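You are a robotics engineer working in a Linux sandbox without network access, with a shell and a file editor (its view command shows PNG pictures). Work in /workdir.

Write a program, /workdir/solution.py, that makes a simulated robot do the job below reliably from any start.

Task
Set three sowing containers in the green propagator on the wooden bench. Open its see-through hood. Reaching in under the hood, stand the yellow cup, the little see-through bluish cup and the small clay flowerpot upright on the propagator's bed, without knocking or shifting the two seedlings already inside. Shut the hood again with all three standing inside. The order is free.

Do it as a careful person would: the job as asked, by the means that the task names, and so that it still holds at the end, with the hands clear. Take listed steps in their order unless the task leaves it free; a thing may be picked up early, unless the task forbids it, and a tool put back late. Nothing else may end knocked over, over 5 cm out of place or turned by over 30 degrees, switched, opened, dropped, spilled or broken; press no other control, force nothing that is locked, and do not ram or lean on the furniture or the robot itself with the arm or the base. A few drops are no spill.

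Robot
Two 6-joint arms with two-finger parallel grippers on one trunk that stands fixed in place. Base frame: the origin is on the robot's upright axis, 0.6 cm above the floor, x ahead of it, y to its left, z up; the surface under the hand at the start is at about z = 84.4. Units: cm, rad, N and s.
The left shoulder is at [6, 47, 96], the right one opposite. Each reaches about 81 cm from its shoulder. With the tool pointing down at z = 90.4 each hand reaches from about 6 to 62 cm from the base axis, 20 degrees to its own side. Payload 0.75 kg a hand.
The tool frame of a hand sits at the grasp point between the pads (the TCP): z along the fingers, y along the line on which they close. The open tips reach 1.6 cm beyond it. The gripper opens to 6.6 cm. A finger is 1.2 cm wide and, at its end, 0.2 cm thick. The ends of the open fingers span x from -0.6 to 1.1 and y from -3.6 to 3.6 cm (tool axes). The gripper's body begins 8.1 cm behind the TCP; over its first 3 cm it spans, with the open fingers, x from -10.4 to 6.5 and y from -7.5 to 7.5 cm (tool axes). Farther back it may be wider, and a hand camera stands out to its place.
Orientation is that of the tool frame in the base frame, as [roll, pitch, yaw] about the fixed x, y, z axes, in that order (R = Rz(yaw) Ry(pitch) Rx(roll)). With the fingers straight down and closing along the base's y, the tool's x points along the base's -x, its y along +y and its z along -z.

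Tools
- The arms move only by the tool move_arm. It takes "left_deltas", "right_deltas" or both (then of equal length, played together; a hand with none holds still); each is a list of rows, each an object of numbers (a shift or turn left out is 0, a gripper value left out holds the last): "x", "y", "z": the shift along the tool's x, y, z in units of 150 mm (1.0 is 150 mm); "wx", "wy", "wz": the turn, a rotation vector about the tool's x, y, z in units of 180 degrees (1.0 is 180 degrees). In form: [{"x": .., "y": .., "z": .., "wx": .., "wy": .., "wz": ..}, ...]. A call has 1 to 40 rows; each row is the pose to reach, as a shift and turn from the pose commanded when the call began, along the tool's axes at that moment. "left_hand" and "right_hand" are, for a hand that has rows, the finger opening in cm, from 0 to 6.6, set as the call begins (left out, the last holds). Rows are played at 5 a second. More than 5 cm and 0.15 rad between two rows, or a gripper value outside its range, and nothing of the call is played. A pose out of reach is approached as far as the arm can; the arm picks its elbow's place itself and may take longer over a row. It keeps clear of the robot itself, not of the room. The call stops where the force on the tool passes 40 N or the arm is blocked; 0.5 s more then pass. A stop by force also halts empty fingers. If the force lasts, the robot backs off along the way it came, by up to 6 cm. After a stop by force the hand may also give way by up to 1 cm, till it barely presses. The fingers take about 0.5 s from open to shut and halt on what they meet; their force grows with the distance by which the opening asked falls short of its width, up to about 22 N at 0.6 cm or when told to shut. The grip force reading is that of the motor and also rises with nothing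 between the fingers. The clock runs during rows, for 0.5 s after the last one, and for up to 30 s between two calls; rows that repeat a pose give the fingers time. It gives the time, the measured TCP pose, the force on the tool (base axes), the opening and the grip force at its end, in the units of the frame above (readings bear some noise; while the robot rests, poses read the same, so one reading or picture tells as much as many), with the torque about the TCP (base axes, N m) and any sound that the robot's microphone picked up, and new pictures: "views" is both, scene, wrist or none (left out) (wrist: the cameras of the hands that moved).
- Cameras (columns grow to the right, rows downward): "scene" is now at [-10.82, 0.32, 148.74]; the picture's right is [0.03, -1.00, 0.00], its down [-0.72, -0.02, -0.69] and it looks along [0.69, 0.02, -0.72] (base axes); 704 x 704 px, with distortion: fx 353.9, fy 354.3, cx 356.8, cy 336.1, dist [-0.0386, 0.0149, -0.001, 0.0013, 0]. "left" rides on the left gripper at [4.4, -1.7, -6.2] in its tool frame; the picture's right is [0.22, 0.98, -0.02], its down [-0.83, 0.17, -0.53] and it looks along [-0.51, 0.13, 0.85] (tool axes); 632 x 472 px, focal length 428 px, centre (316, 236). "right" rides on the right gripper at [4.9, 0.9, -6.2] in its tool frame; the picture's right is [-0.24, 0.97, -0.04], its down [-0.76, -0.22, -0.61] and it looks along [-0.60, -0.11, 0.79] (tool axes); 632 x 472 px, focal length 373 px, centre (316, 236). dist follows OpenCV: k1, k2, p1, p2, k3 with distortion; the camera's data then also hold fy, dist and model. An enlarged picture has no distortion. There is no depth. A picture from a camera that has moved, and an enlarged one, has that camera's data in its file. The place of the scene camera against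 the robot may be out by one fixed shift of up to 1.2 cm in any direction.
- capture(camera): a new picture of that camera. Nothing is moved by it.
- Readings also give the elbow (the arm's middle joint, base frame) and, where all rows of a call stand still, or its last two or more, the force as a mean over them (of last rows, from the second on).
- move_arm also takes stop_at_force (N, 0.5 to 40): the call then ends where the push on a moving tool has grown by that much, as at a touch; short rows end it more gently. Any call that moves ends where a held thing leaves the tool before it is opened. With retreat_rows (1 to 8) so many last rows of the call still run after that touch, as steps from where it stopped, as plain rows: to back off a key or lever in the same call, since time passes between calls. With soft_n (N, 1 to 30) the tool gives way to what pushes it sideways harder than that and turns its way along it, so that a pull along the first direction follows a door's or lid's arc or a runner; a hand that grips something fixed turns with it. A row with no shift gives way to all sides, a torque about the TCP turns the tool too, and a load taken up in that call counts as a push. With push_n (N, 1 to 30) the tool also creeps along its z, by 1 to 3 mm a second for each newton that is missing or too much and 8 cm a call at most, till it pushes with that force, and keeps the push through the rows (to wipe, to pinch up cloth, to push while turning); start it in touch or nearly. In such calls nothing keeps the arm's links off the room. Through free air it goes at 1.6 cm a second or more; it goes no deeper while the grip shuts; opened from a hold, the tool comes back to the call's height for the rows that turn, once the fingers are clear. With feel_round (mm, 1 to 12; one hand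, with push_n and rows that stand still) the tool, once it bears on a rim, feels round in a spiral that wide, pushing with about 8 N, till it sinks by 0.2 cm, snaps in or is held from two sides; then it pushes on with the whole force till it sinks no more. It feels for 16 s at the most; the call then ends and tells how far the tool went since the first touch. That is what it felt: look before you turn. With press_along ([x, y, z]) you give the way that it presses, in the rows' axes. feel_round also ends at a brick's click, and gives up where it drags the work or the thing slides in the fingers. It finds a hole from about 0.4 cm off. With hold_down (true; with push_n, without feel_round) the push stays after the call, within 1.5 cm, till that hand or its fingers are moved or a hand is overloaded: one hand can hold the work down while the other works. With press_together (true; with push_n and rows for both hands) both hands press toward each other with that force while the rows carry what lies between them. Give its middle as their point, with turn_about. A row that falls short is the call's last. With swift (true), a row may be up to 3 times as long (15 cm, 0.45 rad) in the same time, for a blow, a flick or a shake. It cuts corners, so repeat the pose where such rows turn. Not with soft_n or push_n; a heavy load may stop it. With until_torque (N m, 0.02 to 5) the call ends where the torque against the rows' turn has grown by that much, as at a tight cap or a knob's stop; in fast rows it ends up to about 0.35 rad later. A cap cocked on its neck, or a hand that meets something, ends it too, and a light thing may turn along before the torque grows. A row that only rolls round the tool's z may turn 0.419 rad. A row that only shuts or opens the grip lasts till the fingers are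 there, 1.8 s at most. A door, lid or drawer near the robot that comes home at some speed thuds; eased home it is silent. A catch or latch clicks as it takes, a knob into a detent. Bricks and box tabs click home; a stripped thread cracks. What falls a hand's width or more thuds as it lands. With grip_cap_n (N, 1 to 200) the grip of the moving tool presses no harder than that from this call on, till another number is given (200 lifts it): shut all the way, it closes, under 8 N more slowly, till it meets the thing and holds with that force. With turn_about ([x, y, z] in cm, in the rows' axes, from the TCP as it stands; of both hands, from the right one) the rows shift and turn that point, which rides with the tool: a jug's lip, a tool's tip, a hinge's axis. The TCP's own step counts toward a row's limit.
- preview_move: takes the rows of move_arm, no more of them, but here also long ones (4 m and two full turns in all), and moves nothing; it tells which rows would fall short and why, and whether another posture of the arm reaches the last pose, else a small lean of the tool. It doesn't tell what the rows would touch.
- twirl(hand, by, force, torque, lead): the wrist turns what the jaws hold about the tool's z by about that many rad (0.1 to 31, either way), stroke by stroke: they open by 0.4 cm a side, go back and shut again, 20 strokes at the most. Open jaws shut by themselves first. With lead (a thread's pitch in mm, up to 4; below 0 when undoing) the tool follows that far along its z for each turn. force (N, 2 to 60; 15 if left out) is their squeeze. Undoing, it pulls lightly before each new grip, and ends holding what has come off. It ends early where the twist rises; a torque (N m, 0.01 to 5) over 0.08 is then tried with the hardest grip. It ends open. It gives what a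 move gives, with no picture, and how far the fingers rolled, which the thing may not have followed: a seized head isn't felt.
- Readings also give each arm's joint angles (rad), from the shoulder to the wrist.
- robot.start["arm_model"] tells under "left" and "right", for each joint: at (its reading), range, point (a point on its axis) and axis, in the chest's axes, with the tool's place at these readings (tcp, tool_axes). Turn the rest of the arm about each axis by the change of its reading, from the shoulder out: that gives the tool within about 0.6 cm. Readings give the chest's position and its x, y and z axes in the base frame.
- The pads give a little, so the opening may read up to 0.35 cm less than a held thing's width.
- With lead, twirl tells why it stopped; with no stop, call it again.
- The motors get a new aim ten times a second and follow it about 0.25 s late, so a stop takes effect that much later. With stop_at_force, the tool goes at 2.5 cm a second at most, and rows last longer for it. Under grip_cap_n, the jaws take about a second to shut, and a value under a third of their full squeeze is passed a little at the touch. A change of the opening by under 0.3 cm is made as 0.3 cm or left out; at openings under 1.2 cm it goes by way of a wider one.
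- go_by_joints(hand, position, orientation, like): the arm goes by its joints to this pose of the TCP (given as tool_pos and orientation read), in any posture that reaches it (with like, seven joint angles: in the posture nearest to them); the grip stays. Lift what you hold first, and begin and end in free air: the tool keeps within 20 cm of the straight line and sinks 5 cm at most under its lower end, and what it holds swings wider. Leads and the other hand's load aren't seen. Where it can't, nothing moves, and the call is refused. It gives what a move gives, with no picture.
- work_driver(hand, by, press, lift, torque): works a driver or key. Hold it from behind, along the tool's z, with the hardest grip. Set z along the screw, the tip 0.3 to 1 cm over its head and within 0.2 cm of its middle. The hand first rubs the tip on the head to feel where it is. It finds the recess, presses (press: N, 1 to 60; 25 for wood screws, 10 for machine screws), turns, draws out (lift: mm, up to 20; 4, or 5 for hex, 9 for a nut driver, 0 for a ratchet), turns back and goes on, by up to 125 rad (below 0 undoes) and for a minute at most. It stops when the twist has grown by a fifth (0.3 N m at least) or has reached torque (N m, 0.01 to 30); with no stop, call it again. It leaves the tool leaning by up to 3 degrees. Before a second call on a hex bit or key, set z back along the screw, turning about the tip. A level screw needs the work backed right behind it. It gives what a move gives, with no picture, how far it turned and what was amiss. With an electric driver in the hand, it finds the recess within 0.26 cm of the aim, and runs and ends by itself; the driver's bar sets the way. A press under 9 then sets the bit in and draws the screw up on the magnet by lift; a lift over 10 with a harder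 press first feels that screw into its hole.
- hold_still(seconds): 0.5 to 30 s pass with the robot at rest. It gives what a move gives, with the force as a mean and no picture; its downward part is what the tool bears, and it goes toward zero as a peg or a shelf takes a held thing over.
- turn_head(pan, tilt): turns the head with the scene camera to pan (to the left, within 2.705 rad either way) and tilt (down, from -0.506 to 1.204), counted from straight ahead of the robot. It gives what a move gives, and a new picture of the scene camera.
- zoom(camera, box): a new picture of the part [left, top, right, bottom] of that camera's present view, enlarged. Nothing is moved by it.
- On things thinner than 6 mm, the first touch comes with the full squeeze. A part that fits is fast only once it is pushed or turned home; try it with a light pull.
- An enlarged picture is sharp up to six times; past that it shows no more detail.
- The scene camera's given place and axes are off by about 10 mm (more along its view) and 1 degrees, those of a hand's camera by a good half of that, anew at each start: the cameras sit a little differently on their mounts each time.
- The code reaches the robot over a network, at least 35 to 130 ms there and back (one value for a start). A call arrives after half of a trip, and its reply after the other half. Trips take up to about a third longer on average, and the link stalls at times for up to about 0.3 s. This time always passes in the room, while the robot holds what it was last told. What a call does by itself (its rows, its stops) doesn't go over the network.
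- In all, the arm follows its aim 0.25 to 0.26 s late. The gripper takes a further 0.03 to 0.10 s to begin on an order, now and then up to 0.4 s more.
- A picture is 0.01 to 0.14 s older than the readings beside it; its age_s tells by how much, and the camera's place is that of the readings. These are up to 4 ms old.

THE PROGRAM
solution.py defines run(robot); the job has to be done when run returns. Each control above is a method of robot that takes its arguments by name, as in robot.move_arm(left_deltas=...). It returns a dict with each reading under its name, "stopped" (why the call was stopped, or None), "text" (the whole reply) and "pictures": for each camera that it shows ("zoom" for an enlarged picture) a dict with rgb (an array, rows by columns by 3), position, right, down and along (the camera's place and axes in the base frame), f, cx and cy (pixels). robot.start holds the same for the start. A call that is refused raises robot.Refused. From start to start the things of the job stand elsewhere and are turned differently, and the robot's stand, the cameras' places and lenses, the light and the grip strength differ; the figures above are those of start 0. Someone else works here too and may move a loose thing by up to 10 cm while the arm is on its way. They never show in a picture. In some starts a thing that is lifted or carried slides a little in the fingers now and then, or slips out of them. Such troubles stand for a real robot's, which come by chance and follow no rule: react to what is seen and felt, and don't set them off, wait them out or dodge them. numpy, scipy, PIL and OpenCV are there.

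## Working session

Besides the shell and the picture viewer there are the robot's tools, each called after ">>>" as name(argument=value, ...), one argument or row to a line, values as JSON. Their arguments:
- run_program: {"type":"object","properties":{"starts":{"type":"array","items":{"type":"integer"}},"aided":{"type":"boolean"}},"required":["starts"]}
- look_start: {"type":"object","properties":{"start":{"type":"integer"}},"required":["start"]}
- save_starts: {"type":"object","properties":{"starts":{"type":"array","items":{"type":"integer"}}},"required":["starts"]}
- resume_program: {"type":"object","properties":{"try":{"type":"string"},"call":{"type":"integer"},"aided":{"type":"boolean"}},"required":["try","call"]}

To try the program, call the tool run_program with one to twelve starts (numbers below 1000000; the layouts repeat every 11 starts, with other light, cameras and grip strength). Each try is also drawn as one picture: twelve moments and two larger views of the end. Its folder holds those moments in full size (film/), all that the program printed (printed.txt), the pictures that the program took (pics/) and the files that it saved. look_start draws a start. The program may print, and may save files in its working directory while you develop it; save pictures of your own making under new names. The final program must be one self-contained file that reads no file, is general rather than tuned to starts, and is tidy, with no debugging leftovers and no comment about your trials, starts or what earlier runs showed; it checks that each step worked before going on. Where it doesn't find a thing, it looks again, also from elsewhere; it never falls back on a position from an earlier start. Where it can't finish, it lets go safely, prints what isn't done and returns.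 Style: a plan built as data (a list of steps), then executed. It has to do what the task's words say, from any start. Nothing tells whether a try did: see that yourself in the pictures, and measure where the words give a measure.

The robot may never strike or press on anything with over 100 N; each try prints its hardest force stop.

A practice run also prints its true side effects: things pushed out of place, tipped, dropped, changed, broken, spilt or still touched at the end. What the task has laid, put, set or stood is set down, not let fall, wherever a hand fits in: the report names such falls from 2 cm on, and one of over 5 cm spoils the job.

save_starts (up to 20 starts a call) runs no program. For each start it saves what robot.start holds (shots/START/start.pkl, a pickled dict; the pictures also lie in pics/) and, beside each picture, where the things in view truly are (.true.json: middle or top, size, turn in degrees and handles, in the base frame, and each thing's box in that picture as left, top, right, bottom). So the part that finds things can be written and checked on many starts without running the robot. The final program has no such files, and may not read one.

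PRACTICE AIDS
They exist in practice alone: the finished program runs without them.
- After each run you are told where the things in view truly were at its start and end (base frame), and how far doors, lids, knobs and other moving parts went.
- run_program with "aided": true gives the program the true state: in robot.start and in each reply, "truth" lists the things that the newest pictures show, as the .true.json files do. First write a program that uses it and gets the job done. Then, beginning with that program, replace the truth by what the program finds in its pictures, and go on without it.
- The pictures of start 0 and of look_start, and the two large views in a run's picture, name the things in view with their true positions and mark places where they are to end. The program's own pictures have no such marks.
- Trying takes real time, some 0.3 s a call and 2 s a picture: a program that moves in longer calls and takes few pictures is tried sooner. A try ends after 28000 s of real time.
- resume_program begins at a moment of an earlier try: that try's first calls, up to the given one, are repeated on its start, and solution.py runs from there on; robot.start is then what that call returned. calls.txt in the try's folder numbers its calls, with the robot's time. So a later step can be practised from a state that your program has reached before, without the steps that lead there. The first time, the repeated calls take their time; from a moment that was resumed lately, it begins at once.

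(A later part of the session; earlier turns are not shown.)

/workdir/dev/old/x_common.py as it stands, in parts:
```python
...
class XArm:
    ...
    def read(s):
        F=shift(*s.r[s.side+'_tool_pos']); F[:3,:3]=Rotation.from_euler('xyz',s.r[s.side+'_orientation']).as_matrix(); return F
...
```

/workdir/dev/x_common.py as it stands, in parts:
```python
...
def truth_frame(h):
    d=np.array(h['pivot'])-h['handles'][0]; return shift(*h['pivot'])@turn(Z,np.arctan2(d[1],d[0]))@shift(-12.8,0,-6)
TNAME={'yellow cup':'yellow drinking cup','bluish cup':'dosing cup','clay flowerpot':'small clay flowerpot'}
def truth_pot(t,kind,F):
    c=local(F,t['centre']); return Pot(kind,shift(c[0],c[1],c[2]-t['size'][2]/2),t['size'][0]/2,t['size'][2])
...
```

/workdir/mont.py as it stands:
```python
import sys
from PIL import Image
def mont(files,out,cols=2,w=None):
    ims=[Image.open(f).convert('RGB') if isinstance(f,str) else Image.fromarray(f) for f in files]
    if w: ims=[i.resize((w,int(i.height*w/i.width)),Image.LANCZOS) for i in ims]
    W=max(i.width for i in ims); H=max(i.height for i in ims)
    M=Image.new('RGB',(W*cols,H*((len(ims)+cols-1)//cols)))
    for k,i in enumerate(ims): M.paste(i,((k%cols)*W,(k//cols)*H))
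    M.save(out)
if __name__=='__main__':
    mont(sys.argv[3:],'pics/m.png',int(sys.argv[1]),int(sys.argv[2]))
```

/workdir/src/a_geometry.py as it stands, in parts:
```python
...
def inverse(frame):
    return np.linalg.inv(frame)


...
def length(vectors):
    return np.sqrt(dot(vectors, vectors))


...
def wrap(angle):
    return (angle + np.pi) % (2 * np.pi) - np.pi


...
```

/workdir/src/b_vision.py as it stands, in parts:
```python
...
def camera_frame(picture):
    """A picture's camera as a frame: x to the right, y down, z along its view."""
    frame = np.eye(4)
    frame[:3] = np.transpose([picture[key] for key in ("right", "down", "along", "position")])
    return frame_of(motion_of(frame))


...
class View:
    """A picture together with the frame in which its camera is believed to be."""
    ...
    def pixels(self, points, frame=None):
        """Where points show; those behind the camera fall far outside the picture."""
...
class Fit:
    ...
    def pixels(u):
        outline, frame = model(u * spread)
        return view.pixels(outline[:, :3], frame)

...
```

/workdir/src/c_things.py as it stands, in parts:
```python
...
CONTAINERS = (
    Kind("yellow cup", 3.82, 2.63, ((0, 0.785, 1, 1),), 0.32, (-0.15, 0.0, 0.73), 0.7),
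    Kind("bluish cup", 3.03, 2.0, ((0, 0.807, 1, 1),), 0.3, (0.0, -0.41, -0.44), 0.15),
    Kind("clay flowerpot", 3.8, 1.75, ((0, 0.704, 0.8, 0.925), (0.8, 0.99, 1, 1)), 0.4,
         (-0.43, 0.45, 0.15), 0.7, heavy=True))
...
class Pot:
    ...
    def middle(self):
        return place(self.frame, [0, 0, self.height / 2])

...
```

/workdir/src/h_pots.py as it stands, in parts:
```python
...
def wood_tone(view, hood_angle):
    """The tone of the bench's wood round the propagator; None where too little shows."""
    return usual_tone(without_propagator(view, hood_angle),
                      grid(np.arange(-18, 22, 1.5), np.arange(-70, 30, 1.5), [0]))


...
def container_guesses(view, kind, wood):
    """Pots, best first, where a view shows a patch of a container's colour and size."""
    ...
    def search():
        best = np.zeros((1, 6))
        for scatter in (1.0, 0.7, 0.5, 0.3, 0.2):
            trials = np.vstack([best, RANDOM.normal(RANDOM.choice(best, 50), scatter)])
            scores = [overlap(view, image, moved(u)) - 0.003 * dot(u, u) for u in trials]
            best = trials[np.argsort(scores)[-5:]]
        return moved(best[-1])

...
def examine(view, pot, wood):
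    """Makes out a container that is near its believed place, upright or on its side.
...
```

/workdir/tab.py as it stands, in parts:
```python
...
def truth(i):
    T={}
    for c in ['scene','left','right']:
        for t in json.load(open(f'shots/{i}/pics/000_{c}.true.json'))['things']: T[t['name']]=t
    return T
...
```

View /workdir/pics/m.png

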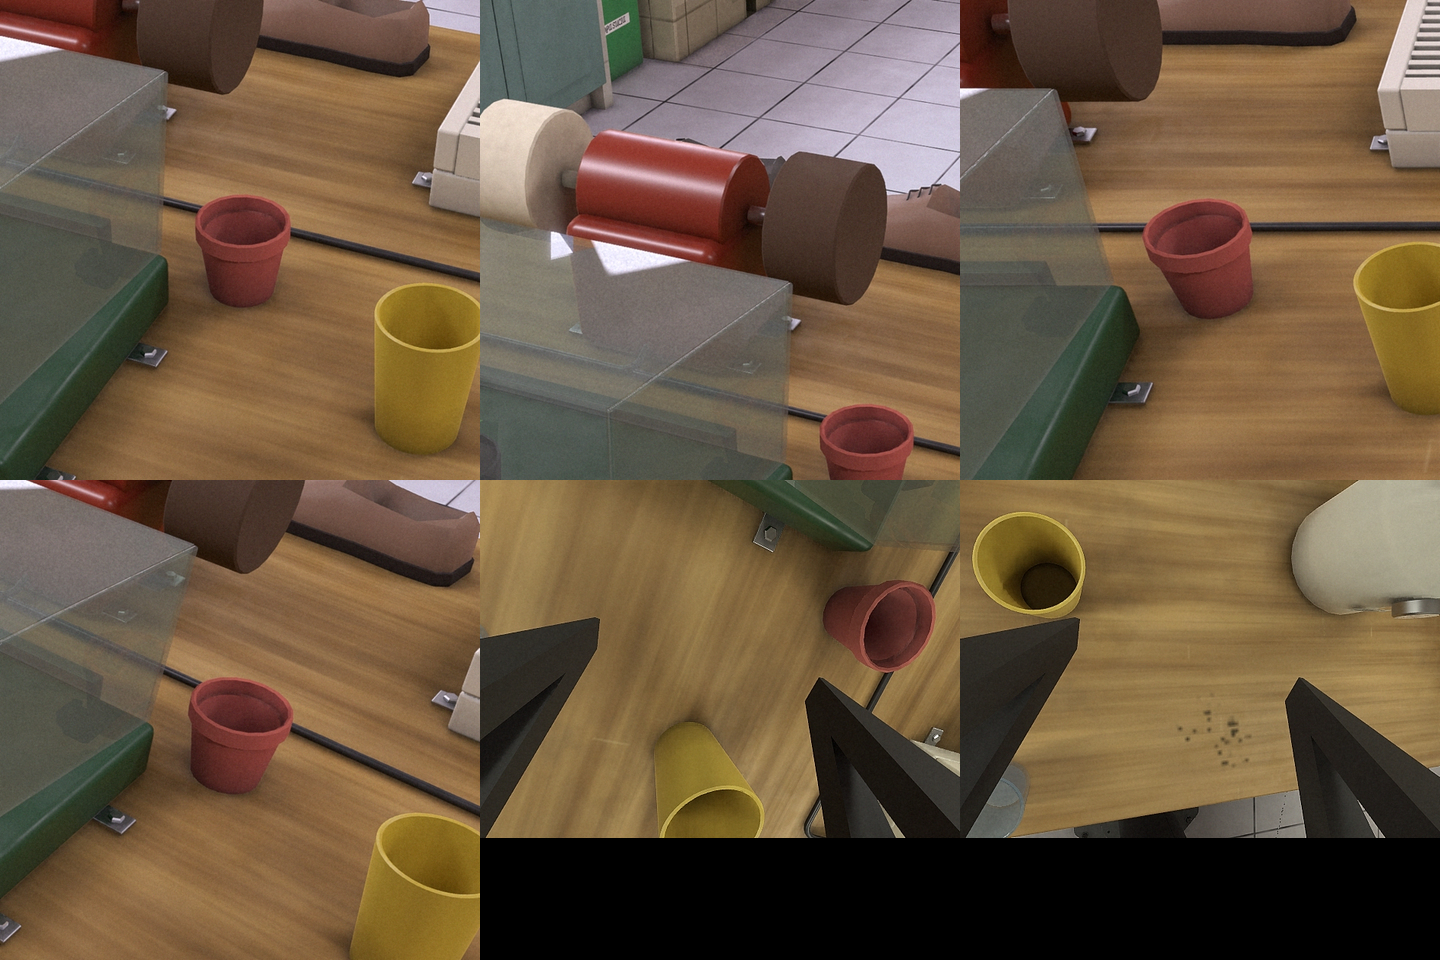

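```bash
cd /workdir && cat src/b_vision.py; grep -n "class Kind" -A32 src/c_things.py; grep -n "likeness\|\.tint\|\.shade" src/*.py; cat dev/load.py
```

```text
# --------------------------------------------------------------------------------------
# Pictures, and the fitting of outlines to them
# --------------------------------------------------------------------------------------

DIRECTIONS = 8
LEVELS = np.arange(256.0)
LIGHT = np.where(LEVELS < 11, LEVELS / 3295, ((LEVELS + 14) / 269) ** 2.4)  # of each sRGB level
DIM_LIGHT, USUAL_LIGHT, MOST_EXPOSURES = 0.06, 0.15, 24


def brightened(images, gain):
    """The mean of dim images, as if they had had more light, and with less of their grain.

    Grain can't go below black, which lifts the mean in the darkest parts; that is undone.
    """
    mean, variance = np.mean(images, 0), np.var(images, 0, np.float32, ddof=1)
    grain = np.sqrt(max(variance[mean >= np.percentile(mean, 80)].mean() - 1 / 12, 0.1))
    smooth = cv2.fastNlMeansDenoising(np.uint16(256 * cv2.GaussianBlur(mean, (0, 0), 0.7)),
                                      h=[200 * grain / np.sqrt(len(images))], normType=cv2.NORM_L1)
    levels = np.arange(0, 256, 0.2)
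    noise = grain * special.ndtri(np.arange(0.001, 1, 0.002))
    means = np.maximum(np.rint(levels[:, None] + noise), 0).mean(1)
    light = np.interp(smooth / 256, means, np.interp(levels, LEVELS, LIGHT))
    return np.float32(np.interp(gain * light, LIGHT, LEVELS))


class Lens:
    """One of the robot's cameras. If it is dim, each picture is made from several exposures."""

    def __init__(self, robot, name):
        self.robot, self.name = robot, name
        light = np.interp(robot.start["pictures"][name]["rgb"], LEVELS, LIGHT).mean()
        self.gain = USUAL_LIGHT / max(light, 1e-4) if light < DIM_LIGHT else 1

    def exposure(self, box):
        if box:
            return self.robot.zoom(camera=self.name, box=box)["pictures"]["zoom"]
        return self.robot.capture(camera=self.name)["pictures"][self.name]

    def picture(self, box=None, first=None):
        """A picture of the view or a box in it; the first exposure may be at hand."""
        first = first or self.exposure(box)
        if self.gain == 1:
            return first
        count = min(2 + int(self.gain / 4), MOST_EXPOSURES)
        images = [first["rgb"]] + [self.exposure(box)["rgb"] for _ in range(count - 1)]
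        return dict(first, rgb=brightened(images, self.gain))


def camera_frame(picture):
    """A picture's camera as a frame: x to the right, y down, z along its view."""
    frame = np.eye(4)
    frame[:3] = np.transpose([picture[key] for key in ("right", "down", "along", "position")])
    return frame_of(motion_of(frame))


def halved(picture):
    """A picture without distortion at half its size."""
    rgb = cv2.resize(np.asarray(picture["rgb"]), None, fx=0.5, fy=0.5, interpolation=cv2.INTER_AREA)
    return dict(rgb=rgb, f=picture["f"] / 2,
                cx=picture["cx"] / 2 - 0.25, cy=picture["cy"] / 2 - 0.25)


def direction_index(normals):
    angles = np.arctan2(normals[:, 1], normals[:, 0])
    return np.rint(angles * DIRECTIONS / np.pi).astype(int) % DIRECTIONS


class View:
    """A picture together with the frame in which its camera is believed to be."""

    def __init__(self, picture, frame):
        self.frame = frame
        self.focal = np.array([picture["f"], picture.get("fy", picture["f"])])
        self.centre = np.array([picture["cx"], picture["cy"]])
        self.distortion = picture.get("dist")
        self.size = np.array(picture["rgb"].shape[1::-1])
        self.rgb = cv2.GaussianBlur(np.asarray(picture["rgb"], np.float32), (0, 0), 1.1)
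        red, green, blue = np.moveaxis(np.log(self.rgb + 25), -1, 0)
        self.tone = np.dstack([(red + green + blue) / 4, 1.6 * (red - green),
                               0.5 * (red + green) - blue])
        self.hidden = np.zeros(self.rgb.shape[:2], np.uint8)
        self._edge_distances = None

    @property
    def eye(self):
        return self.frame[:3, 3]

    def copy(self):
        view = copy.copy(self)
        view.hidden = self.hidden.copy()
        return view

    def pixels(self, points, frame=None):
        """Where points show; those behind the camera fall far outside the picture."""
        seen = local(self.frame if frame is None else frame, points)
        flat = seen[..., :2] / np.maximum(seen[..., 2:], 1e-3)
        if self.distortion is not None:
            k1, k2, p1, p2, k3 = self.distortion
            x, y = np.moveaxis(np.clip(flat, -2, 2), -1, 0)
            r = x * x + y * y
            bulge = k1 * r + k2 * r * r + k3 * r ** 3
            flat = flat + (r < 3.5)[..., None] * np.stack(
                [x * bulge + 2 * p1 * x * y + p2 * (r + 2 * x * x),
                 y * bulge + p1 * (r + 2 * y * y) + 2 * p2 * x * y], -1)
        return self.centre + self.focal * flat

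    def at(self, image, pixels):
        """An image's values at the nearest pixels."""
        index = np.clip(np.rint(pixels), 0, self.size - 1).astype(int)
        return image[index[..., 1], index[..., 0]]

    def shows(self, pixels):
        inside = ((pixels >= 3) & (pixels < self.size - 3)).all(-1)
        return inside & (self.at(self.hidden, pixels) == 0)

    def hide_balls(self, centres, radii):
        """Leaves out of all fits what these balls cover."""
        depths = local(self.frame, centres)[:, Z]
        for pixel, depth, radius in zip(self.pixels(centres), depths, radii):
            if depth > radius and np.abs(pixel).max() < 3000:
                size = int(self.focal[0] * radius / depth) + 3
                cv2.circle(self.hidden, (int(pixel[0]), int(pixel[1])), size, 1, -1)

    def hull(self, points):
        return cv2.convexHull(np.int32(np.clip(self.pixels(points), -9000, 9000)))

    def hide_hull(self, points, border):
        """Leaves out of all fits what a convex body covers, and a border of some pixels."""
        if local(self.frame, points)[:, Z].min() > 0.2:
            hull = self.hull(points)
            cv2.fillConvexPoly(self.hidden, hull, 1)
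            cv2.polylines(self.hidden, [hull], True, 1, 2 * border + 1)

    def uncover_hull(self, points):
        if len(points) > 2 and local(self.frame, points)[:, Z].min() > 0.2:
            cv2.fillConvexPoly(self.hidden, self.hull(points), 0)

    def edge_distances(self):
        """For each direction of edges, every pixel's distance from the nearest such edge."""
        if self._edge_distances is None:
            smooth = cv2.GaussianBlur(self.tone, (0, 0), 1.0)
            dx, dy = (cv2.Sobel(smooth, cv2.CV_32F, i, 1 - i) / 8 for i in (1, 0))
            xx, xy, yy = (dx * dx).sum(-1), (dx * dy).sum(-1), (dy * dy).sum(-1)
            strength, angle = np.sqrt(xx + yy), 0.5 * np.arctan2(2 * xy, xx - yy)
            floor = 1e4 * max(0.008, 2.2 * np.median(strength))
            edges = cv2.Canny(np.int16(1e4 * strength * np.cos(angle)),
                              np.int16(1e4 * strength * np.sin(angle)),
                              floor, 1.7 * floor, L2gradient=True) > 0
            self._edge_distances = np.stack([
                cv2.distanceTransform(
                    np.uint8(~(edges & (np.abs(wrap(2 * (angle - direction))) < 0.7))),
                    cv2.DIST_L2, 3)
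                for direction in np.arange(DIRECTIONS) * np.pi / DIRECTIONS])
        return self._edge_distances

    def edge_match(self, outline):
        """How well an outline lies on edges as it is (0 to 1); what is hidden counts a little."""
        here = self.pixels(outline[:, :3])
        along = self.pixels(outline[:, :3] + 0.01 * outline[:, 3:6]) - here
        gaps = self.at(np.moveaxis(self.edge_distances(), 0, -1), here)
        gaps = gaps[np.arange(len(here)), direction_index(along[:, ::-1] * [1, -1])]
        match = np.where(self.shows(here), np.exp(-gaps ** 2 / 32), 0.3)
        return np.average(match, weights=outline[:, 6])

    def nearest_edges(self, pixels, normals, reach):
        """How far along each normal the best edge lies, and how clear it is (0 to 1)."""
        offsets = np.arange(-reach - 1.5, reach + 1.6, 0.5)
        across = pixels[:, None] + normals[:, None] * offsets[:, None]
        sideways = normals[:, None, ::-1] * [1, -1]
        profile = np.mean([cv2.remap(self.tone, np.float32(across + k * sideways), None,
                                     cv2.INTER_LINEAR, borderMode=cv2.BORDER_REPLICATE)
                           for k in (-3, -1.5, 0, 1.5, 3)], 0)
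        step = length(profile[:, 4:] - profile[:, :-4])
        peaks = step[:, 1:-1] * (step[:, 1:-1] >= np.maximum(step[:, 2:], step[:, :-2]))
        clear = peaks ** 2 / (peaks ** 2 + 0.03 ** 2)
        offsets = offsets[3:-3]
        best = np.argmax(np.sqrt(peaks) * clear * np.exp(-0.5 * (offsets / reach) ** 2), 1)
        return offsets[best], clear[np.arange(len(best)), best]


# An outline is an array of rows: a point, the edge's direction there, and a weight that
# is 0 where the edge doesn't show.

def straight_edge(start, end, count, weight=1.0):
    start, end = np.array(start, float), np.array(end, float)
    rows = np.empty((count, 7))
    rows[:, :3] = start + (end - start) * ((np.arange(count) + 0.5) / count)[:, None]
    rows[:, 3:6], rows[:, 6] = unit(end - start), weight
    return rows


def round_edge(radius, height, angles, weight=1.0):
    cos, sin = np.cos(angles), np.sin(angles)
    return np.stack(np.broadcast_arrays(radius * cos, radius * sin, height, -sin, cos, 0.0,
                                        weight), -1)


def rod_edges(start, end, radius, eye, count, outward=np.zeros(3)):
    """Both flanks of a rod; with outward, only those that face outward along each axis."""
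    start, end = np.array(start, float), np.array(end, float)
    flank = radius * unit(np.cross(end - start, eye - start))
    return [straight_edge(start + n, end + n, count, (n * outward > -1e-9).all())
            for n in (flank, -flank)]


def carried(frame, outline):
    """An outline given in a frame, in the frame's parent."""
    return np.c_[place(frame, outline[:, :3]), outline[:, 3:6] @ frame[:3, :3].T, outline[:, 6]]


@dataclass
class Fit:
    values: np.ndarray
    information: np.ndarray  # what the picture alone tells about the values
    support: float           # the share of the visible outline that lies on edges
    visible: float           # the share of the outline that is in the picture


def fit_outline(view, model, spread, search=True):
    """Finds the values for which model(values), an outline and a camera frame, fits a view.

    The values are expected near 0, with the given standard deviations.
    """
    spread = np.array(spread, float)

    def pixels(u):
        outline, frame = model(u * spread)
        return view.pixels(outline[:, :3], frame)

    def linearised(u):
        outline, frame = model(u * spread)
        here, slope = slopes(pixels, u)
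        along = unit(view.pixels(outline[:, :3] + 0.01 * outline[:, 3:6], frame) - here)
        seen = (outline[:, 6] > 0) & view.shows(here)
        share = outline[seen, 6].sum() / outline[:, 6].sum()
        return here[seen], slope[seen], along[seen, ::-1] * [1, -1], outline[seen, 6], share

    def refined(u):
        for reach in (8, 5, 3, 2, 2):
            here, slope, normals, weights, share = linearised(u)
            if len(here) < 12:
                return Fit(u * spread, np.zeros((len(u), len(u))), 0.0, share)
            offsets, clear = view.nearest_edges(here, normals, reach)
            across, step = np.einsum("ni,nik->nk", normals, slope), 0 * u
            for _ in range(4):
                trust = weights * clear / (1 + ((offsets - across @ step) / (0.3 * reach)) ** 2)
                information = 0.5 * across.T @ (across * trust[:, None])
                step = np.linalg.solve(information + np.eye(len(u)),
                                       0.5 * across.T @ (trust * offsets) - u)
            u = u + step
        support = np.average(clear * np.exp(-(offsets - across @ step) ** 2 / 3), weights=weights)
        return Fit(u * spread, information / np.outer(spread, spread), support, share)

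    def searched(u, blurs, random):
        """An annealed random search on the distances to edges."""
        here, slope, normals, weights, _ = linearised(u)
        if len(here) < 12:
            return u
        directions = direction_index(normals)
        motion = np.einsum("nik,nil->kl", slope, slope) / len(here)
        best = u[None]
        for scatter, blur in zip(blurs, blurs[1:]):
            root = np.linalg.cholesky(inverse(np.eye(len(u)) + motion / scatter ** 2))
            trials = best[random.integers(len(best), size=2000)]
            trials = np.vstack([best, trials + random.normal(size=trials.shape) @ root.T])
            moved = here + np.tensordot(trials - u, slope, (1, 2))
            index = np.clip(moved + 0.5, 0, view.size - 1).astype(int)
            gaps = view.edge_distances()[directions, index[..., 1], index[..., 0]]
            cost = np.minimum(gaps / (2 * blur), 1) @ weights / weights.sum()
            best = trials[np.argsort(cost + 0.003 * (trials ** 2).sum(1))[:40]]
        return best[0]

    starts = [np.zeros(len(spread))]
    if search:
        random = np.random.default_rng(0)
        for blurs in ((1e3, 16, 11, 8), (1e3, 8, 8, 6), (1e3, 5, 5, 4)):
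            starts.append(searched(searched(starts[0], blurs, random), (6, 4, 3, 2), random))
    return max(map(refined, starts),
               key=lambda fit: fit.support - 0.003 * ((fit.values / spread) ** 2).sum())


81:class Kind:
82-    """A kind of conical pot. Its true size is measured; its proportions are these."""
83-    name: str
84-    radius: float   # typical, at the rim
85-    height: float   # in rim radii
86-    profile: tuple  # cones, each (height, radius) below and above, as shares of the rim's
87-    wall: float     # its thickness in cm
88-    tint: tuple     # its tone less that of the bench's wood
89-    shade: float    # how much darker its inside may be
90-    heavy: bool = False
91-
92-    def standing(self, foot):
93-        return Pot(self, shift(*foot), self.radius, self.radius * self.height)
94-
95-
96-CONTAINERS = (
97-    Kind("yellow cup", 3.82, 2.63, ((0, 0.785, 1, 1),), 0.32, (-0.15, 0.0, 0.73), 0.7),
98-    Kind("bluish cup", 3.03, 2.0, ((0, 0.807, 1, 1),), 0.3, (0.0, -0.41, -0.44), 0.15),
99-    Kind("clay flowerpot", 3.8, 1.75, ((0, 0.704, 0.8, 0.925), (0.8, 0.99, 1, 1)), 0.4,
100-         (-0.43, 0.45, 0.15), 0.7, heavy=True))
101-SEEDLING = Kind("seedling", 3.3, 1.9, ((0, 0.72, 1, 1),), 0.2, (-0.6, -0.3, -0.35), 0.0)
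102-
103-
104-@dataclass(frozen=True, eq=False)
105-class Pot:
106-    """A container or a seedling's pot; its frame lies in the middle of its foot."""
107-    kind: Kind
108-    frame: np.ndarray
109-    radius: float
110-    height: float
111-
112-    @property
113-    def foot(self):
src/h_pots.py:66:def likeness(view, kind, wood, shaded=True):
src/h_pots.py:69:    hue = wrap(np.arctan2(yellow, red) - np.arctan2(kind.tint[2], kind.tint[1]))
src/h_pots.py:70:    light = light - np.clip(light, kind.tint[0] - shaded * kind.shade, kind.tint[0])
src/h_pots.py:78:    image = (likeness(view, kind, wood) + 2 * likeness(view, kind, wood, shaded=False)) / 3
src/h_pots.py:116:    image = likeness(view, pot.kind, wood)
src/k_act.py:81:    colour = likeness(view, guesses[0].kind, arm.wood)
import sys,glob,os
sys.path.insert(0,'/workdir')
for _f in sorted(glob.glob('/workdir/src/*.py'))+['/workdir/dev/x_common.py']:
    exec(compile(open(_f).read(),_f,'exec'))
from mont import mont
def draw(view,outline,frame=None,im=None,col=(255,0,255),text=None):
    im=view.rgb.astype(np.uint8).copy() if im is None else im
    u=view.pixels(outline[:,:3],frame)
    for p in u[(outline[:,6]>0)&view.shows(u)]: cv2.circle(im,(int(round(p[0])),int(round(p[1]))),2,col,-1)
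    if text: cv2.putText(im,text,(5,25),0,.8,(255,255,255),2)
    return im
SAVE=None
```

```bash
cd /workdir && cat src/f_find.py | head -120; cat runs/036_start219/pics/055_zoom.json; ls shots/0 shots/0/pics; grep -l "examine" dev/*.py
```

```text
# --------------------------------------------------------------------------------------
# Finding the propagator with the head's camera
# --------------------------------------------------------------------------------------

ROUGH_BENCH_HEIGHT = 84.4


class Head:
    """The scene camera."""

    def __init__(self, robot, arms):
        self.robot, self.arms, self.lens = robot, arms, Lens(robot, "scene")
        self.stand = np.eye(4)  # the robot's base frame in the world
        self.mount = np.eye(4)  # the camera's true frame in the one that is reported
        self.picture = robot.start["pictures"]["scene"]
        self.angles = np.array(robot.start["head pan, tilt"])

    @property
    def frame(self):
        return self.stand @ camera_frame(self.picture) @ self.mount

    def turn_by(self, pan, tilt):
        self.angles = np.clip(self.angles + [pan, tilt], [-1.5, 0.2], [1.5, 1.15])
        reply = self.robot.turn_head(pan=float(self.angles[0]), tilt=float(self.angles[1]))
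        self.picture = reply["pictures"]["scene"]

    def aim(self, point):
        x, y, z = np.transpose([self.frame[:3, Z], unit(point - self.frame[:3, 3])])
        self.turn_by(wrap(np.diff(np.arctan2(y, x))[0]), -np.diff(np.arcsin(z))[0])

    def view_of(self, picture):
        view = View(picture, self.frame @ inverse(camera_frame(self.picture))
                    @ camera_frame(picture))
        for arm in self.arms:
            centres, radii = arm.balls(arm.q[None], arm.width)
            view.hide_balls(centres[0], radii + 0.3)
        return view

    def wide_view(self):
        return self.view_of(self.lens.picture(first=self.picture))

    def close_view(self, point, radius):
        """An enlarged picture of what lies within a radius of a point."""
        wide = View(self.picture, self.frame)
        half = np.clip(radius * wide.focal[0] / local(self.frame, point)[Z],
                       wide.size.min() / 12, wide.size.min() / 2)
        middle = np.clip(wide.pixels(point), half, wide.size - half)
        box = [int(edge) for edge in np.r_[middle - half, middle + half]]
        return self.view_of(self.lens.picture(box))

    def set_frame(self, frame):
        """Takes the camera to be at this frame in the world, on a robot that stands level."""
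        reported = camera_frame(self.picture)
        heading = turn(Z, motion_of(frame @ inverse(reported))[5])
        self.stand = shift(*frame[:3, 3]) @ heading @ shift(*-reported[:3, 3])
        self.mount = inverse(self.stand @ reported) @ frame
        for arm in self.arms:
            arm.stand = self.stand


def mean_at(view, image, points):
    """An image's mean over each set of points, and the share of the set that shows."""
    pixels = view.pixels(points)
    shown = view.shows(pixels)
    return (view.at(image, pixels) * shown).sum(-1) / np.maximum(shown.sum(-1), 1), shown.mean(-1)


def peaks(places, scores, count, apart):
    """The indices of the best scores whose places lie well apart."""
    found = []
    for _ in range(count):
        found.append(np.argmax(scores))
        scores = np.where(length(places - places[found[-1]]) < apart, -np.inf, scores)
    return found


def redness_at(view, frames, points):
    """For each frame, how light and red a view is at its points, and the share that shows."""
    return mean_at(view, view.tone @ [0.5, 1, 0], spread_over(frames, points))


def propagator_guesses(view):
    """Frames, best first, at which a view shows a green slab of the base's size on wood."""
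    inside = np.vstack([grid([-10, -3, 4], [-18, -9, 0, 9, 18], [BED_HEIGHT]),
                        grid([BASE_LOW[X]], np.linspace(-19, 19, 8), [2])])
    borders = [grid([-15, -17], np.linspace(-19, 19, 6), [0])]
    borders += [grid([-13, -9, -5], [y], [2]) for y in (-25, 25)]
    poses = grid(np.arange(15, 95, 1.5), np.arange(-100, 100, 1.5), np.arange(-0.5, 0.51, 0.1))
    frames = shift(poses[:, 0], poses[:, 1], ROUGH_BENCH_HEIGHT) @ turn(Z, poses[:, 2])
    green, shown = redness_at(view, frames, inside)
    front, right, left = [np.maximum(wood - green, 0) * np.minimum(2 * share, 1) for wood, share
                          in (redness_at(view, frames, border) for border in borders)]
    return frames[peaks(poses, np.minimum(2 * shown, 1) * front * (right + left), 2, 15)]


def base_offset(view):
    """The small shift and turn at which the base's silhouette best parts green from wood."""
    outline = base_outline(view.eye)
    points, along = outline[outline[:, 6] > 0, :3], outline[outline[:, 6] > 0, 3:6]
    outward = unit(np.cross(along, view.eye - points))
    outward *= np.sign((outward * (points - [0, 0, BED_HEIGHT / 2])).sum(1))[:, None]
    poses = grid(*[np.arange(-7, 7.1, 0.5)] * 2, np.arange(-0.21, 0.22, 0.03))
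    frames = shift(poses[:, 0], poses[:, 1]) @ turn(Z, poses[:, 2])
    redness = view.tone @ [0.5, 1, 0]
    outer, inner = (view.pixels(spread_over(frames, points + k * outward)) for k in (0.7, -0.7))
    steps = np.clip(view.at(redness, outer) - view.at(redness, inner), 0, 0.4)
    return frames[np.argmax((steps * view.shows(outer) * view.shows(inner)).sum(1))]


def hood_angle_guess(view):
    """The hood's angle at which its outline lies nearest to the edges in a view."""
    angles = np.radians(np.arange(0, 51))
    return angles[np.argmax([view.edge_match(hood_outline(a, view.eye)) for a in angles])]


def fit_propagator(view, angle, looseness=1.0):
    """The fit of the propagator's outline, the camera's frame and the hood's angle.

    With no angle, the base alone is fitted.
    """
{"position": [-11.34, 4.73, 149.72], "right": [0.4516, -0.8922, 0.0], "down": [-0.584, -0.2956, -0.756], "along": [0.6745, 0.3414, -0.6546], "f": 1907.0, "cx": 339.1, "cy": 571.2, "age_s": 0.029}shots/0:
pics
start.pkl

shots/0/pics:
000_left.json
000_left.png
000_left.true.json
000_right.json
000_right.png
000_right.true.json
000_scene.json
000_scene.png
000_scene.true.json
dev/exp2.py
dev/rep.py
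dev/x_common.py
```

>>> save_starts(
  starts=[219,221],
)

```text
shots/219: start.pkl, pics/000_scene.true.json, pics/000_right.true.json, pics/000_left.true.json
shots/221: start.pkl, pics/000_scene.true.json, pics/000_right.true.json, pics/000_left.true.json
```

```bash
cd /workdir && cat tab.py | head -20; python - <<'E'
import json
t=json.load(open('shots/0/pics/000_scene.true.json'))
print(json.dumps(t)[:900])
E
ls shots | wc -l; nproc
```

```text
import json,pickle,sys,numpy as np,glob
def truth(i):
    T={}
    for c in ['scene','left','right']:
        for t in json.load(open(f'shots/{i}/pics/000_{c}.true.json'))['things']: T[t['name']]=t
    return T
if __name__=='__main__':
  for i in sorted(int(p.split('/')[1]) for p in glob.glob('shots/*')):
    T=truth(i); s=pickle.load(open(f'shots/{i}/start.pkl','rb'))
    h=T['propagator hood']; ax=np.array(h['axis']); ax/=np.linalg.norm(ax); ex=np.array([ax[1],-ax[0],0]); P=np.array(h['pivot'])
    def L(p): 
        d=np.array(p)-P; return [round(float(v),1) for v in (d@ex,d@ax,d[2])]
    print('==',i,'pivot',h['pivot'],'yaw %.1f'%np.degrees(np.arctan2(ex[1],ex[0])),'now',h['now'],h['shut_open'],'handle',h['handles'],L(h['handles'][0]),'ctr',L(h['centre']),'head',s['head pan, tilt'],s['left_tool_pos'],s['right_tool_pos'], s['pictures']['scene']['position'],s['pictures']['scene']['f'])
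    for n,t in T.items():
        c=t.get('centre',t.get('top'))
        if n!='propagator hood' and 'sprayer ' not in n: print('    ',n[:16],c,L(c),t.get('size'),t.get('foot_top_z'))
{"time_s": 0.0, "things": [{"name": "propagator hood", "centre": [45.0, 14.3, 101.5], "handles": [[29.3, 14.0, 101.0]], "moves": "turns", "axis": [-0.02, 1.0, 0.0], "pivot": [56.4, 14.5, 90.5], "now": 9.4, "shut_open": [0.0, 48.0], "box": [160, 252, 392, 375]}, {"name": "dosing cup", "centre": [32.2, -32.4, 87.7], "size": [6.5, 6.3, 6.5], "yaw": 127.0, "tilt": 0, "foot_top_z": [84.4, 91.0], "box": [488, 373, 526, 413]}, {"name": "yellow drinking cup", "centre": [42.2, -37.6, 89.9], "size": [8.2, 8.0, 10.8], "yaw": -86.0, "tilt": 0, "foot_top_z": [84.4, 95.3], "box": [497, 324, 546, 378]}, {"name": "small clay flowerpot", "centre": [47.0, -16.7, 87.9], "size": [7.8, 7.8, 6.8], "yaw": -138.0, "tilt": 0, "foot_top_z": [84.4, 91.3], "box": [410, 320, 443, 359]}, {"name": "basil seedling", "centre": [50.2, 29.9, 92.4], "size": [6.9, 6.9, 6.0], "yaw": -53.0, "tilt": 0, "foot_top_z": [89.4, 95.
150
2
```

```bash
cd /workdir && cat > dev/hues.py <<'E'
exec(open('/workdir/dev/load.py').read())
from tab import truth
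import json
rows={}
for i in sorted(int(p.split('/')[1]) for p in glob.glob('shots/*')):
    s=pickle.load(open(f'shots/{i}/start.pkl','rb')); T=truth(i)
    if 'propagator hood' not in T: continue
    F=truth_frame(T['propagator hood']); p=s['pictures']['scene']
    if np.mean(p['rgb'])<40: continue
    v=View(p,inverse(F)@camera_frame(p)); wood=wood_tone(v,0.1)
    if wood is None: continue
    B={t['name']:t['box'] for t in json.load(open(f'shots/{i}/pics/000_scene.true.json'))['things']}
    for k in CONTAINERS:
        if TNAME[k.name] not in B: continue
        l,t,r,b=B[TNAME[k.name]]; w,h=r-l,b-t
        patch=v.tone[int(t+.45*h):int(t+.75*h),int(l+.35*w):int(l+.65*w)].reshape(-1,3)
        d=np.median(patch,0)-wood
        rows.setdefault(k.name,[]).append((i,*d,wrap(np.arctan2(d[2],d[1])-np.arctan2(k.tint[2],k.tint[1])),*wood))
for n,r in rows.items():
    r=np.array(r); print(n,len(r),'hue pct',np.percentile(r[:,4],[0,2,10,50,90,98,100]),'light',np.percentile(r[:,1],[0,2,50,98,100]),'chroma',np.percentile(length(r[:,2:4]),[0,2,50,98,100]))
    o=np.argsort(r[:,4]); print(r[np.r_[o[:5],o[-5:]]])
    print('219',r[r[:,0]==219])
E
python dev/hues.py
```

```text
Traceback (most recent call last):
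  File "/workdir/dev/hues.py", line 12, in <module>
    B={t['name']:t['box'] for t in json.load(open(f'shots/{i}/pics/000_scene.true.json'))['things']}
                 ~^^^^^^^
KeyError: 'box'
```

```bash
cd /workdir && sed -i "s/\['things'\]}/['things'] if 'box' in t}/" dev/hues.py && python dev/hues.py
```

```text
yellow cup 149 hue pct [-0.34 -0.25 -0.19  0.    0.15  0.23  0.32] light [-0.37 -0.31 -0.16 -0.03 -0.01] chroma [0.33 0.35 0.68 1.24 1.44]
[[  5020.       -0.04      0.24      0.68     -0.34      3.53      0.42      0.43]
 [  5017.       -0.09      0.21      0.74     -0.28      3.51      0.22      0.42]
 [  5019.       -0.13      0.15      0.55     -0.27      3.57      0.4       0.45]
 [    51.       -0.17      0.12      0.47     -0.25      3.72      0.31      0.34]
 [500076.       -0.21      0.19      0.73     -0.25      3.72      0.26      0.36]
 [999979.       -0.03     -0.13      0.59      0.21      3.65      0.47      0.32]
 [  5013.       -0.14     -0.08      0.32      0.23      3.62      0.3       0.43]
 [     3.       -0.22     -0.16      0.66      0.24      3.66      0.37      0.41]
 [  5021.       -0.14     -0.14      0.5       0.28      3.68      0.35      0.39]
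 [  5011.       -0.24     -0.14      0.41      0.32      3.71      0.32      0.51]]
219 [[219.    -0.15  -0.04   0.43   0.11   3.57   0.38   0.46]]
bluish cup 149 hue pct [-0.17 -0.15 -0.12  0.01  0.1   0.14  0.19] light [-0.12 -0.09 -0.    0.1   0.11] chroma [0.43 0.49 0.61 0.78 0.81]
[[  41.     -0.04   -0.38   -0.29   -0.17    3.61    0.26    0.31]
 [  36.     -0.01   -0.47   -0.37   -0.16    3.63    0.25    0.3 ]
 [5012.      0.04   -0.46   -0.36   -0.16    3.41    0.41    0.34]
 [5058.     -0.05   -0.46   -0.37   -0.15    3.55    0.37    0.31]
 [5029.     -0.06   -0.42   -0.34   -0.14    3.67    0.33    0.27]
 [5002.      0.04   -0.37   -0.52    0.14    3.66    0.21    0.4 ]
 [   7.     -0.08   -0.28   -0.4     0.14    3.7     0.24    0.37]
 [  17.      0.05   -0.36   -0.52    0.14    3.77    0.25    0.47]
 [5036.     -0.01   -0.38   -0.56    0.16    3.54    0.23    0.42]
 [ 110.     -0.04   -0.37   -0.58    0.19    3.7     0.3     0.48]]
219 [[219.     0.02  -0.42  -0.58   0.12   3.57   0.38   0.46]]
clay flowerpot 149 hue pct [-0.61 -0.48 -0.25  0.01  0.33  0.46  0.54] light [-0.62 -0.58 -0.39 -0.25 -0.24] chroma [0.28 0.3  0.5  0.7  0.79]
[[  50.     -0.26    0.48   -0.14   -0.61    3.66    0.31    0.51]
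 [ 219.     -0.28    0.51   -0.11   -0.53    3.57    0.38    0.46]
 [  49.     -0.34    0.5    -0.09   -0.51    3.59    0.35    0.49]
 [5016.     -0.42    0.39   -0.06   -0.48    3.65    0.39    0.44]
 [5008.     -0.42    0.48   -0.01   -0.35    3.56    0.33    0.36]
 [  32.     -0.49    0.38    0.36    0.44    3.8     0.31    0.32]
 [ 204.     -0.3     0.3     0.3     0.45    3.61    0.42    0.44]
 [5055.     -0.34    0.52    0.53    0.47    3.64    0.44    0.34]
 [  47.     -0.47    0.28    0.31    0.52    3.51    0.37    0.39]
 [  56.     -0.45    0.51    0.6     0.54    3.63    0.32    0.44]]
219 [[219.    -0.28   0.51  -0.11  -0.53   3.57   0.38   0.46]]
```

```bash
cd /workdir && cat > dev/hue2.py <<'E'
exec(open('/workdir/dev/load.py').read())
from tab import truth
import json,re
from PIL import Image
def pic(f):
    p=json.load(open(f[:-3]+'json')); p['rgb']=np.array(Image.open(f).convert('RGB')); return p
def trial(d,last=75,kinds=CONTAINERS[2:]):
    i=int(re.search(r'start(\d+)',d)[1]); T=truth(i%11); F=truth_frame(T['propagator hood']); out=[]
    wide=None
    for f in sorted(glob.glob(d+'/pics/*.png')):
        n=int(f.split('/')[-1][:3])
        if n<40 or n>last: continue
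        p=pic(f)
        if p['rgb'].mean()<40: continue
        v=View(p,inverse(F)@camera_frame(p))
        if 'zoom' not in f:
            wide=v; wood=wood_tone(v,np.radians(T['propagator hood']['now'])); G=None
            if 'scene' in f: continue
        if wide is None or wood is None: continue
        if G is None: G=[g for k in kinds for g in container_guesses(wide,k,wood)]
        for g in G:
            u=v.pixels(g.middle)
            if (u<.15*v.size).any() or (u>.85*v.size).any():
                if 'zoom' in f: continue
            s,q=examine(v,g,wood); e=length(q.middle-truth_pot(T[TNAME[g.kind.name]],g.kind,F).middle)
            out.append((g.kind.name[0],n,f.split('_')[-1][0],round(s,2),round(e,1),round(q.tilt,1),q.middle.round(0).tolist()))
    return out
if __name__=='__main__':
    for o in trial(sys.argv[1],int(sys.argv[2])): print(*o)
E
python dev/hue2.py runs/036_start219 105
```

```text
c 40 r 0.07 15.9 0.0 [32.0, -19.0, 3.0]
c 40 r 0.02 14.9 0.0 [30.0, -33.0, 3.0]
c 40 r 0.03 13.9 0.0 [31.0, -26.0, 3.0]
c 43 r 0.52 6.3 0.0 [11.0, -28.0, 3.0]
c 43 r 0.03 29.4 0.0 [44.0, -12.0, 4.0]
c 49 z 0.38 46.5 1.4 [50.0, 7.0, 3.0]
c 55 z 0.4 2.9 0.0 [18.0, -23.0, 3.0]
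c 56 z 0.35 47.2 1.4 [51.0, 8.0, 3.0]
c 57 z 0.03 69.4 0.0 [44.0, -89.0, 3.0]
c 59 z 0.39 3.2 0.0 [19.0, -23.0, 3.0]
c 60 z 0.29 48.1 1.4 [52.0, 8.0, 4.0]
c 63 z 0.39 2.6 0.0 [17.0, -23.0, 3.0]
c 64 z 0.35 45.8 1.4 [49.0, 7.0, 3.0]
c 64 z 0.27 60.9 1.4 [53.0, 24.0, 3.0]
c 65 z 0.37 45.3 1.4 [50.0, 6.0, 3.0]
c 65 z 0.3 60.9 1.4 [53.0, 24.0, 3.0]
c 69 l 0.2 4.2 0.0 [15.0, -29.0, 3.0]
c 69 l 0.19 4.2 0.0 [15.0, -29.0, 3.0]
c 69 l 0.2 4.2 0.0 [15.0, -29.0, 3.0]
c 73 l 0.03 21.2 0.0 [7.0, -44.0, 4.0]
c 78 z 0.37 46.3 1.4 [50.0, 7.0, 3.0]
c 84 z 0.4 2.9 0.0 [18.0, -23.0, 3.0]
c 85 z 0.35 47.1 1.4 [50.0, 8.0, 4.0]
c 86 z 0.03 69.2 0.0 [44.0, -89.0, 3.0]
c 88 z 0.39 3.2 0.0 [19.0, -23.0, 3.0]
c 89 z 0.3 48.3 1.4 [52.0, 8.0, 4.0]
c 92 z 0.39 2.6 0.0 [17.0, -23.0, 3.0]
c 93 z 0.39 45.5 1.4 [50.0, 6.0, 3.0]
c 93 z 0.24 59.4 1.4 [51.0, 24.0, 3.0]
c 94 z 0.38 45.6 1.4 [50.0, 7.0, 3.0]
c 94 z 0.27 56.0 1.4 [50.0, 20.0, 3.0]
c 98 l 0.3 27.2 1.4 [40.0, -10.0, 3.0]
c 98 l 0.17 3.5 0.0 [19.0, -28.0, 3.0]
c 98 l 0.28 25.8 1.4 [38.0, -10.0, 4.0]
c 101 l 0.04 21.3 0.0 [8.0, -45.0, 3.0]
```

```bash
cd /workdir && grep -n "def rings" -A12 src/c_things.py; cat dev/ed.py; cat dev/held.py; ls -la dev/held*.py dev/mk_held.py; ls runs | tr '\n' ' '
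```

```text
164:    def rings(self, shares=(0, 0.5, 1), count=10, grow=0.0):
165-        """Points round its wall, in its own frame."""
166-        angles = np.arange(count) * 2 * np.pi / count
167-        return np.vstack([round_edge(self.radius_at(z) + grow, z, angles)[:, :3]
168-                          for z in np.multiply(shares, self.height)])
169-
170-    def outline(self, eye):
171-        eye = local(self.frame, eye)
172-        facing, far = np.arctan2(eye[Y], eye[X]), length(eye[:2])
173-        cones = np.multiply(self.kind.profile, [self.height, self.radius] * 2)
174-        edges = []
175-        for z0, r0, z1, r1 in cones:
176-            half = np.arccos(np.clip((r0 + (r1 - r0) * (eye[Z] - z0) / (z1 - z0)) / far, -1, 0.98))
import sys
def sub(path,*pairs):
    path='/workdir/'+path; s=open(path).read()
    for a,b in zip(pairs[::2],pairs[1::2]):
        assert s.count(a)==1,(path,s.count(a),a)
        s=s.replace(a,b)
    open(path,'w').write(s)
from g1 import *
import json
from PIL import Image
def cases(part=None):
    C=[c for f in sorted(glob.glob('runs/*/held.pkl')) for c in pickle.load(open(f,'rb')) if c['looks']]
    return list(enumerate(C))
def prepare(c):
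    sc,arms=setup(c['n']); a=[a for a in arms if a.side==c['side']][0]; a.errors=c['errors']; a.wood=c['wood']
    def setq(q): a.reading=dict(a.reading); a.reading[a.side+'_joint angles']=np.insert(q*a.signs,2,0); a.reading[a.side+'_width']=c['width']
    setq(c['qgrip']); pot=Pot(CONTAINERS[c['pot'][0]],*c['pot'][1:])
    def look(l):
        setq(l['q']); p=json.load(open(l['file'][:-3]+'json')); p['rgb']=np.array(Image.open(l['file']).convert('RGB'))
        a.robot.capture=lambda camera:{'pictures':{camera:p}}; return p
    return a,pot,look
def evaluate(args):
    (i,c),take,check,show=args
    a,pot,look=prepare(c); take(a,pot); out=[]; ims=[]
    for l in c['looks']:
        look(l); check(a); h=a.held; out.append(np.r_[i,l['true']-h.middle,np.degrees(h.tilt),l['tilt'],l['old']])
        if show: v=a.view(); ims.append(draw(v,h.outline(v.eye),text='%d %s t%.0f/%.0f'%(i,(l['true']-h.middle).round(1),np.degrees(h.tilt),l['tilt'])))
    return out,ims
def report(take,check,only=None,verbose=True):
    from multiprocessing import Pool
    with Pool(2) as P: R=P.map(evaluate,[(c,take,check,only) for c in cases() if not only or c[0] in only],1)
    E=np.array([r for o,_ in R for r in o]); 
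    if only: mont([im for _,ims in R for im in ims][:12],'pics/m.png',4,330)
    print('new p50/90/100 xy',np.percentile(length(E[:,1:3]),[50,90,100]),'z',np.percentile(abs(E[:,3]),[50,90,100]),'tilt',np.percentile(abs(E[:,4]-E[:,5]),[50,90,100]),'| old',np.percentile(length(E[:,6:8]),[50,90,100]),np.percentile(abs(E[:,8]),[50,90,100]))
    if verbose: print(' '.join('%d:%s%.0f/%.0f'%(e[0],e[1:4].round(1),e[4],e[5]) for e in E if length(e[1:4])>1.05 or abs(e[4]-e[5])>5))
def take0(a,pot):
    p=local(pot.frame,a.tool()[:3,3]); a.taken=inverse(a.tool())@pot.frame@turn(Z,np.arctan2(-p[X],p[Y])); a.load=pot.at(a.taken)
def nothing(a): pass
if __name__=='__main__':
    report(take0,check_load,eval(sys.argv[1]) if sys.argv[1:] else None)
-rw-r--r-- 1 agent agent 2178 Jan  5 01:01 dev/held.py
-rw-r--r-- 1 agent agent 1421 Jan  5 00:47 dev/held2.py
-rw-r--r-- 1 agent agent  374 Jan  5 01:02 dev/held3.py
-rw-r--r-- 1 agent agent  407 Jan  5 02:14 dev/held4.py
-rw-r--r-- 1 agent agent 2771 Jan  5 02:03 dev/mk_held.py
002_start0 003_start0 004_start1 004_start2 004_start3 004_start5 005_start6 005_start8 005_start9 009_start10 010_start10 011_start1 011_start3 011_start48 011_start7 012_start1 012_start2 012_start3 012_start31 012_start48 012_start7 013_start1 014_start2 015_start2 015_start3 016_start2 016_start3 017_start3 018_start3 019_start11 019_start12 019_start14 019_start15 019_start20 019_start21 020_start11 020_start16 020_start17 020_start18 020_start19 021_start24 021_start25 021_start29 021_start30 022_start101 022_start102 022_start103 022_start104 023_start110 023_start111 023_start114 023_start116 023_start118 023_start120 025_start113 025_start114 025_start122 025_start131 026_start200 026_start201 026_start202 026_start203 026_start204 026_start205 031_start202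 031_start204 031_start43 032_start206 032_start207 032_start208 032_start209 032_start210 032_start211 033_start212 033_start213 033_start214 033_start215 033_start216 034_start211 034_start213 035_start213 036_start217 036_start218 036_start219 036_start220 036_start221 036_start222 
```

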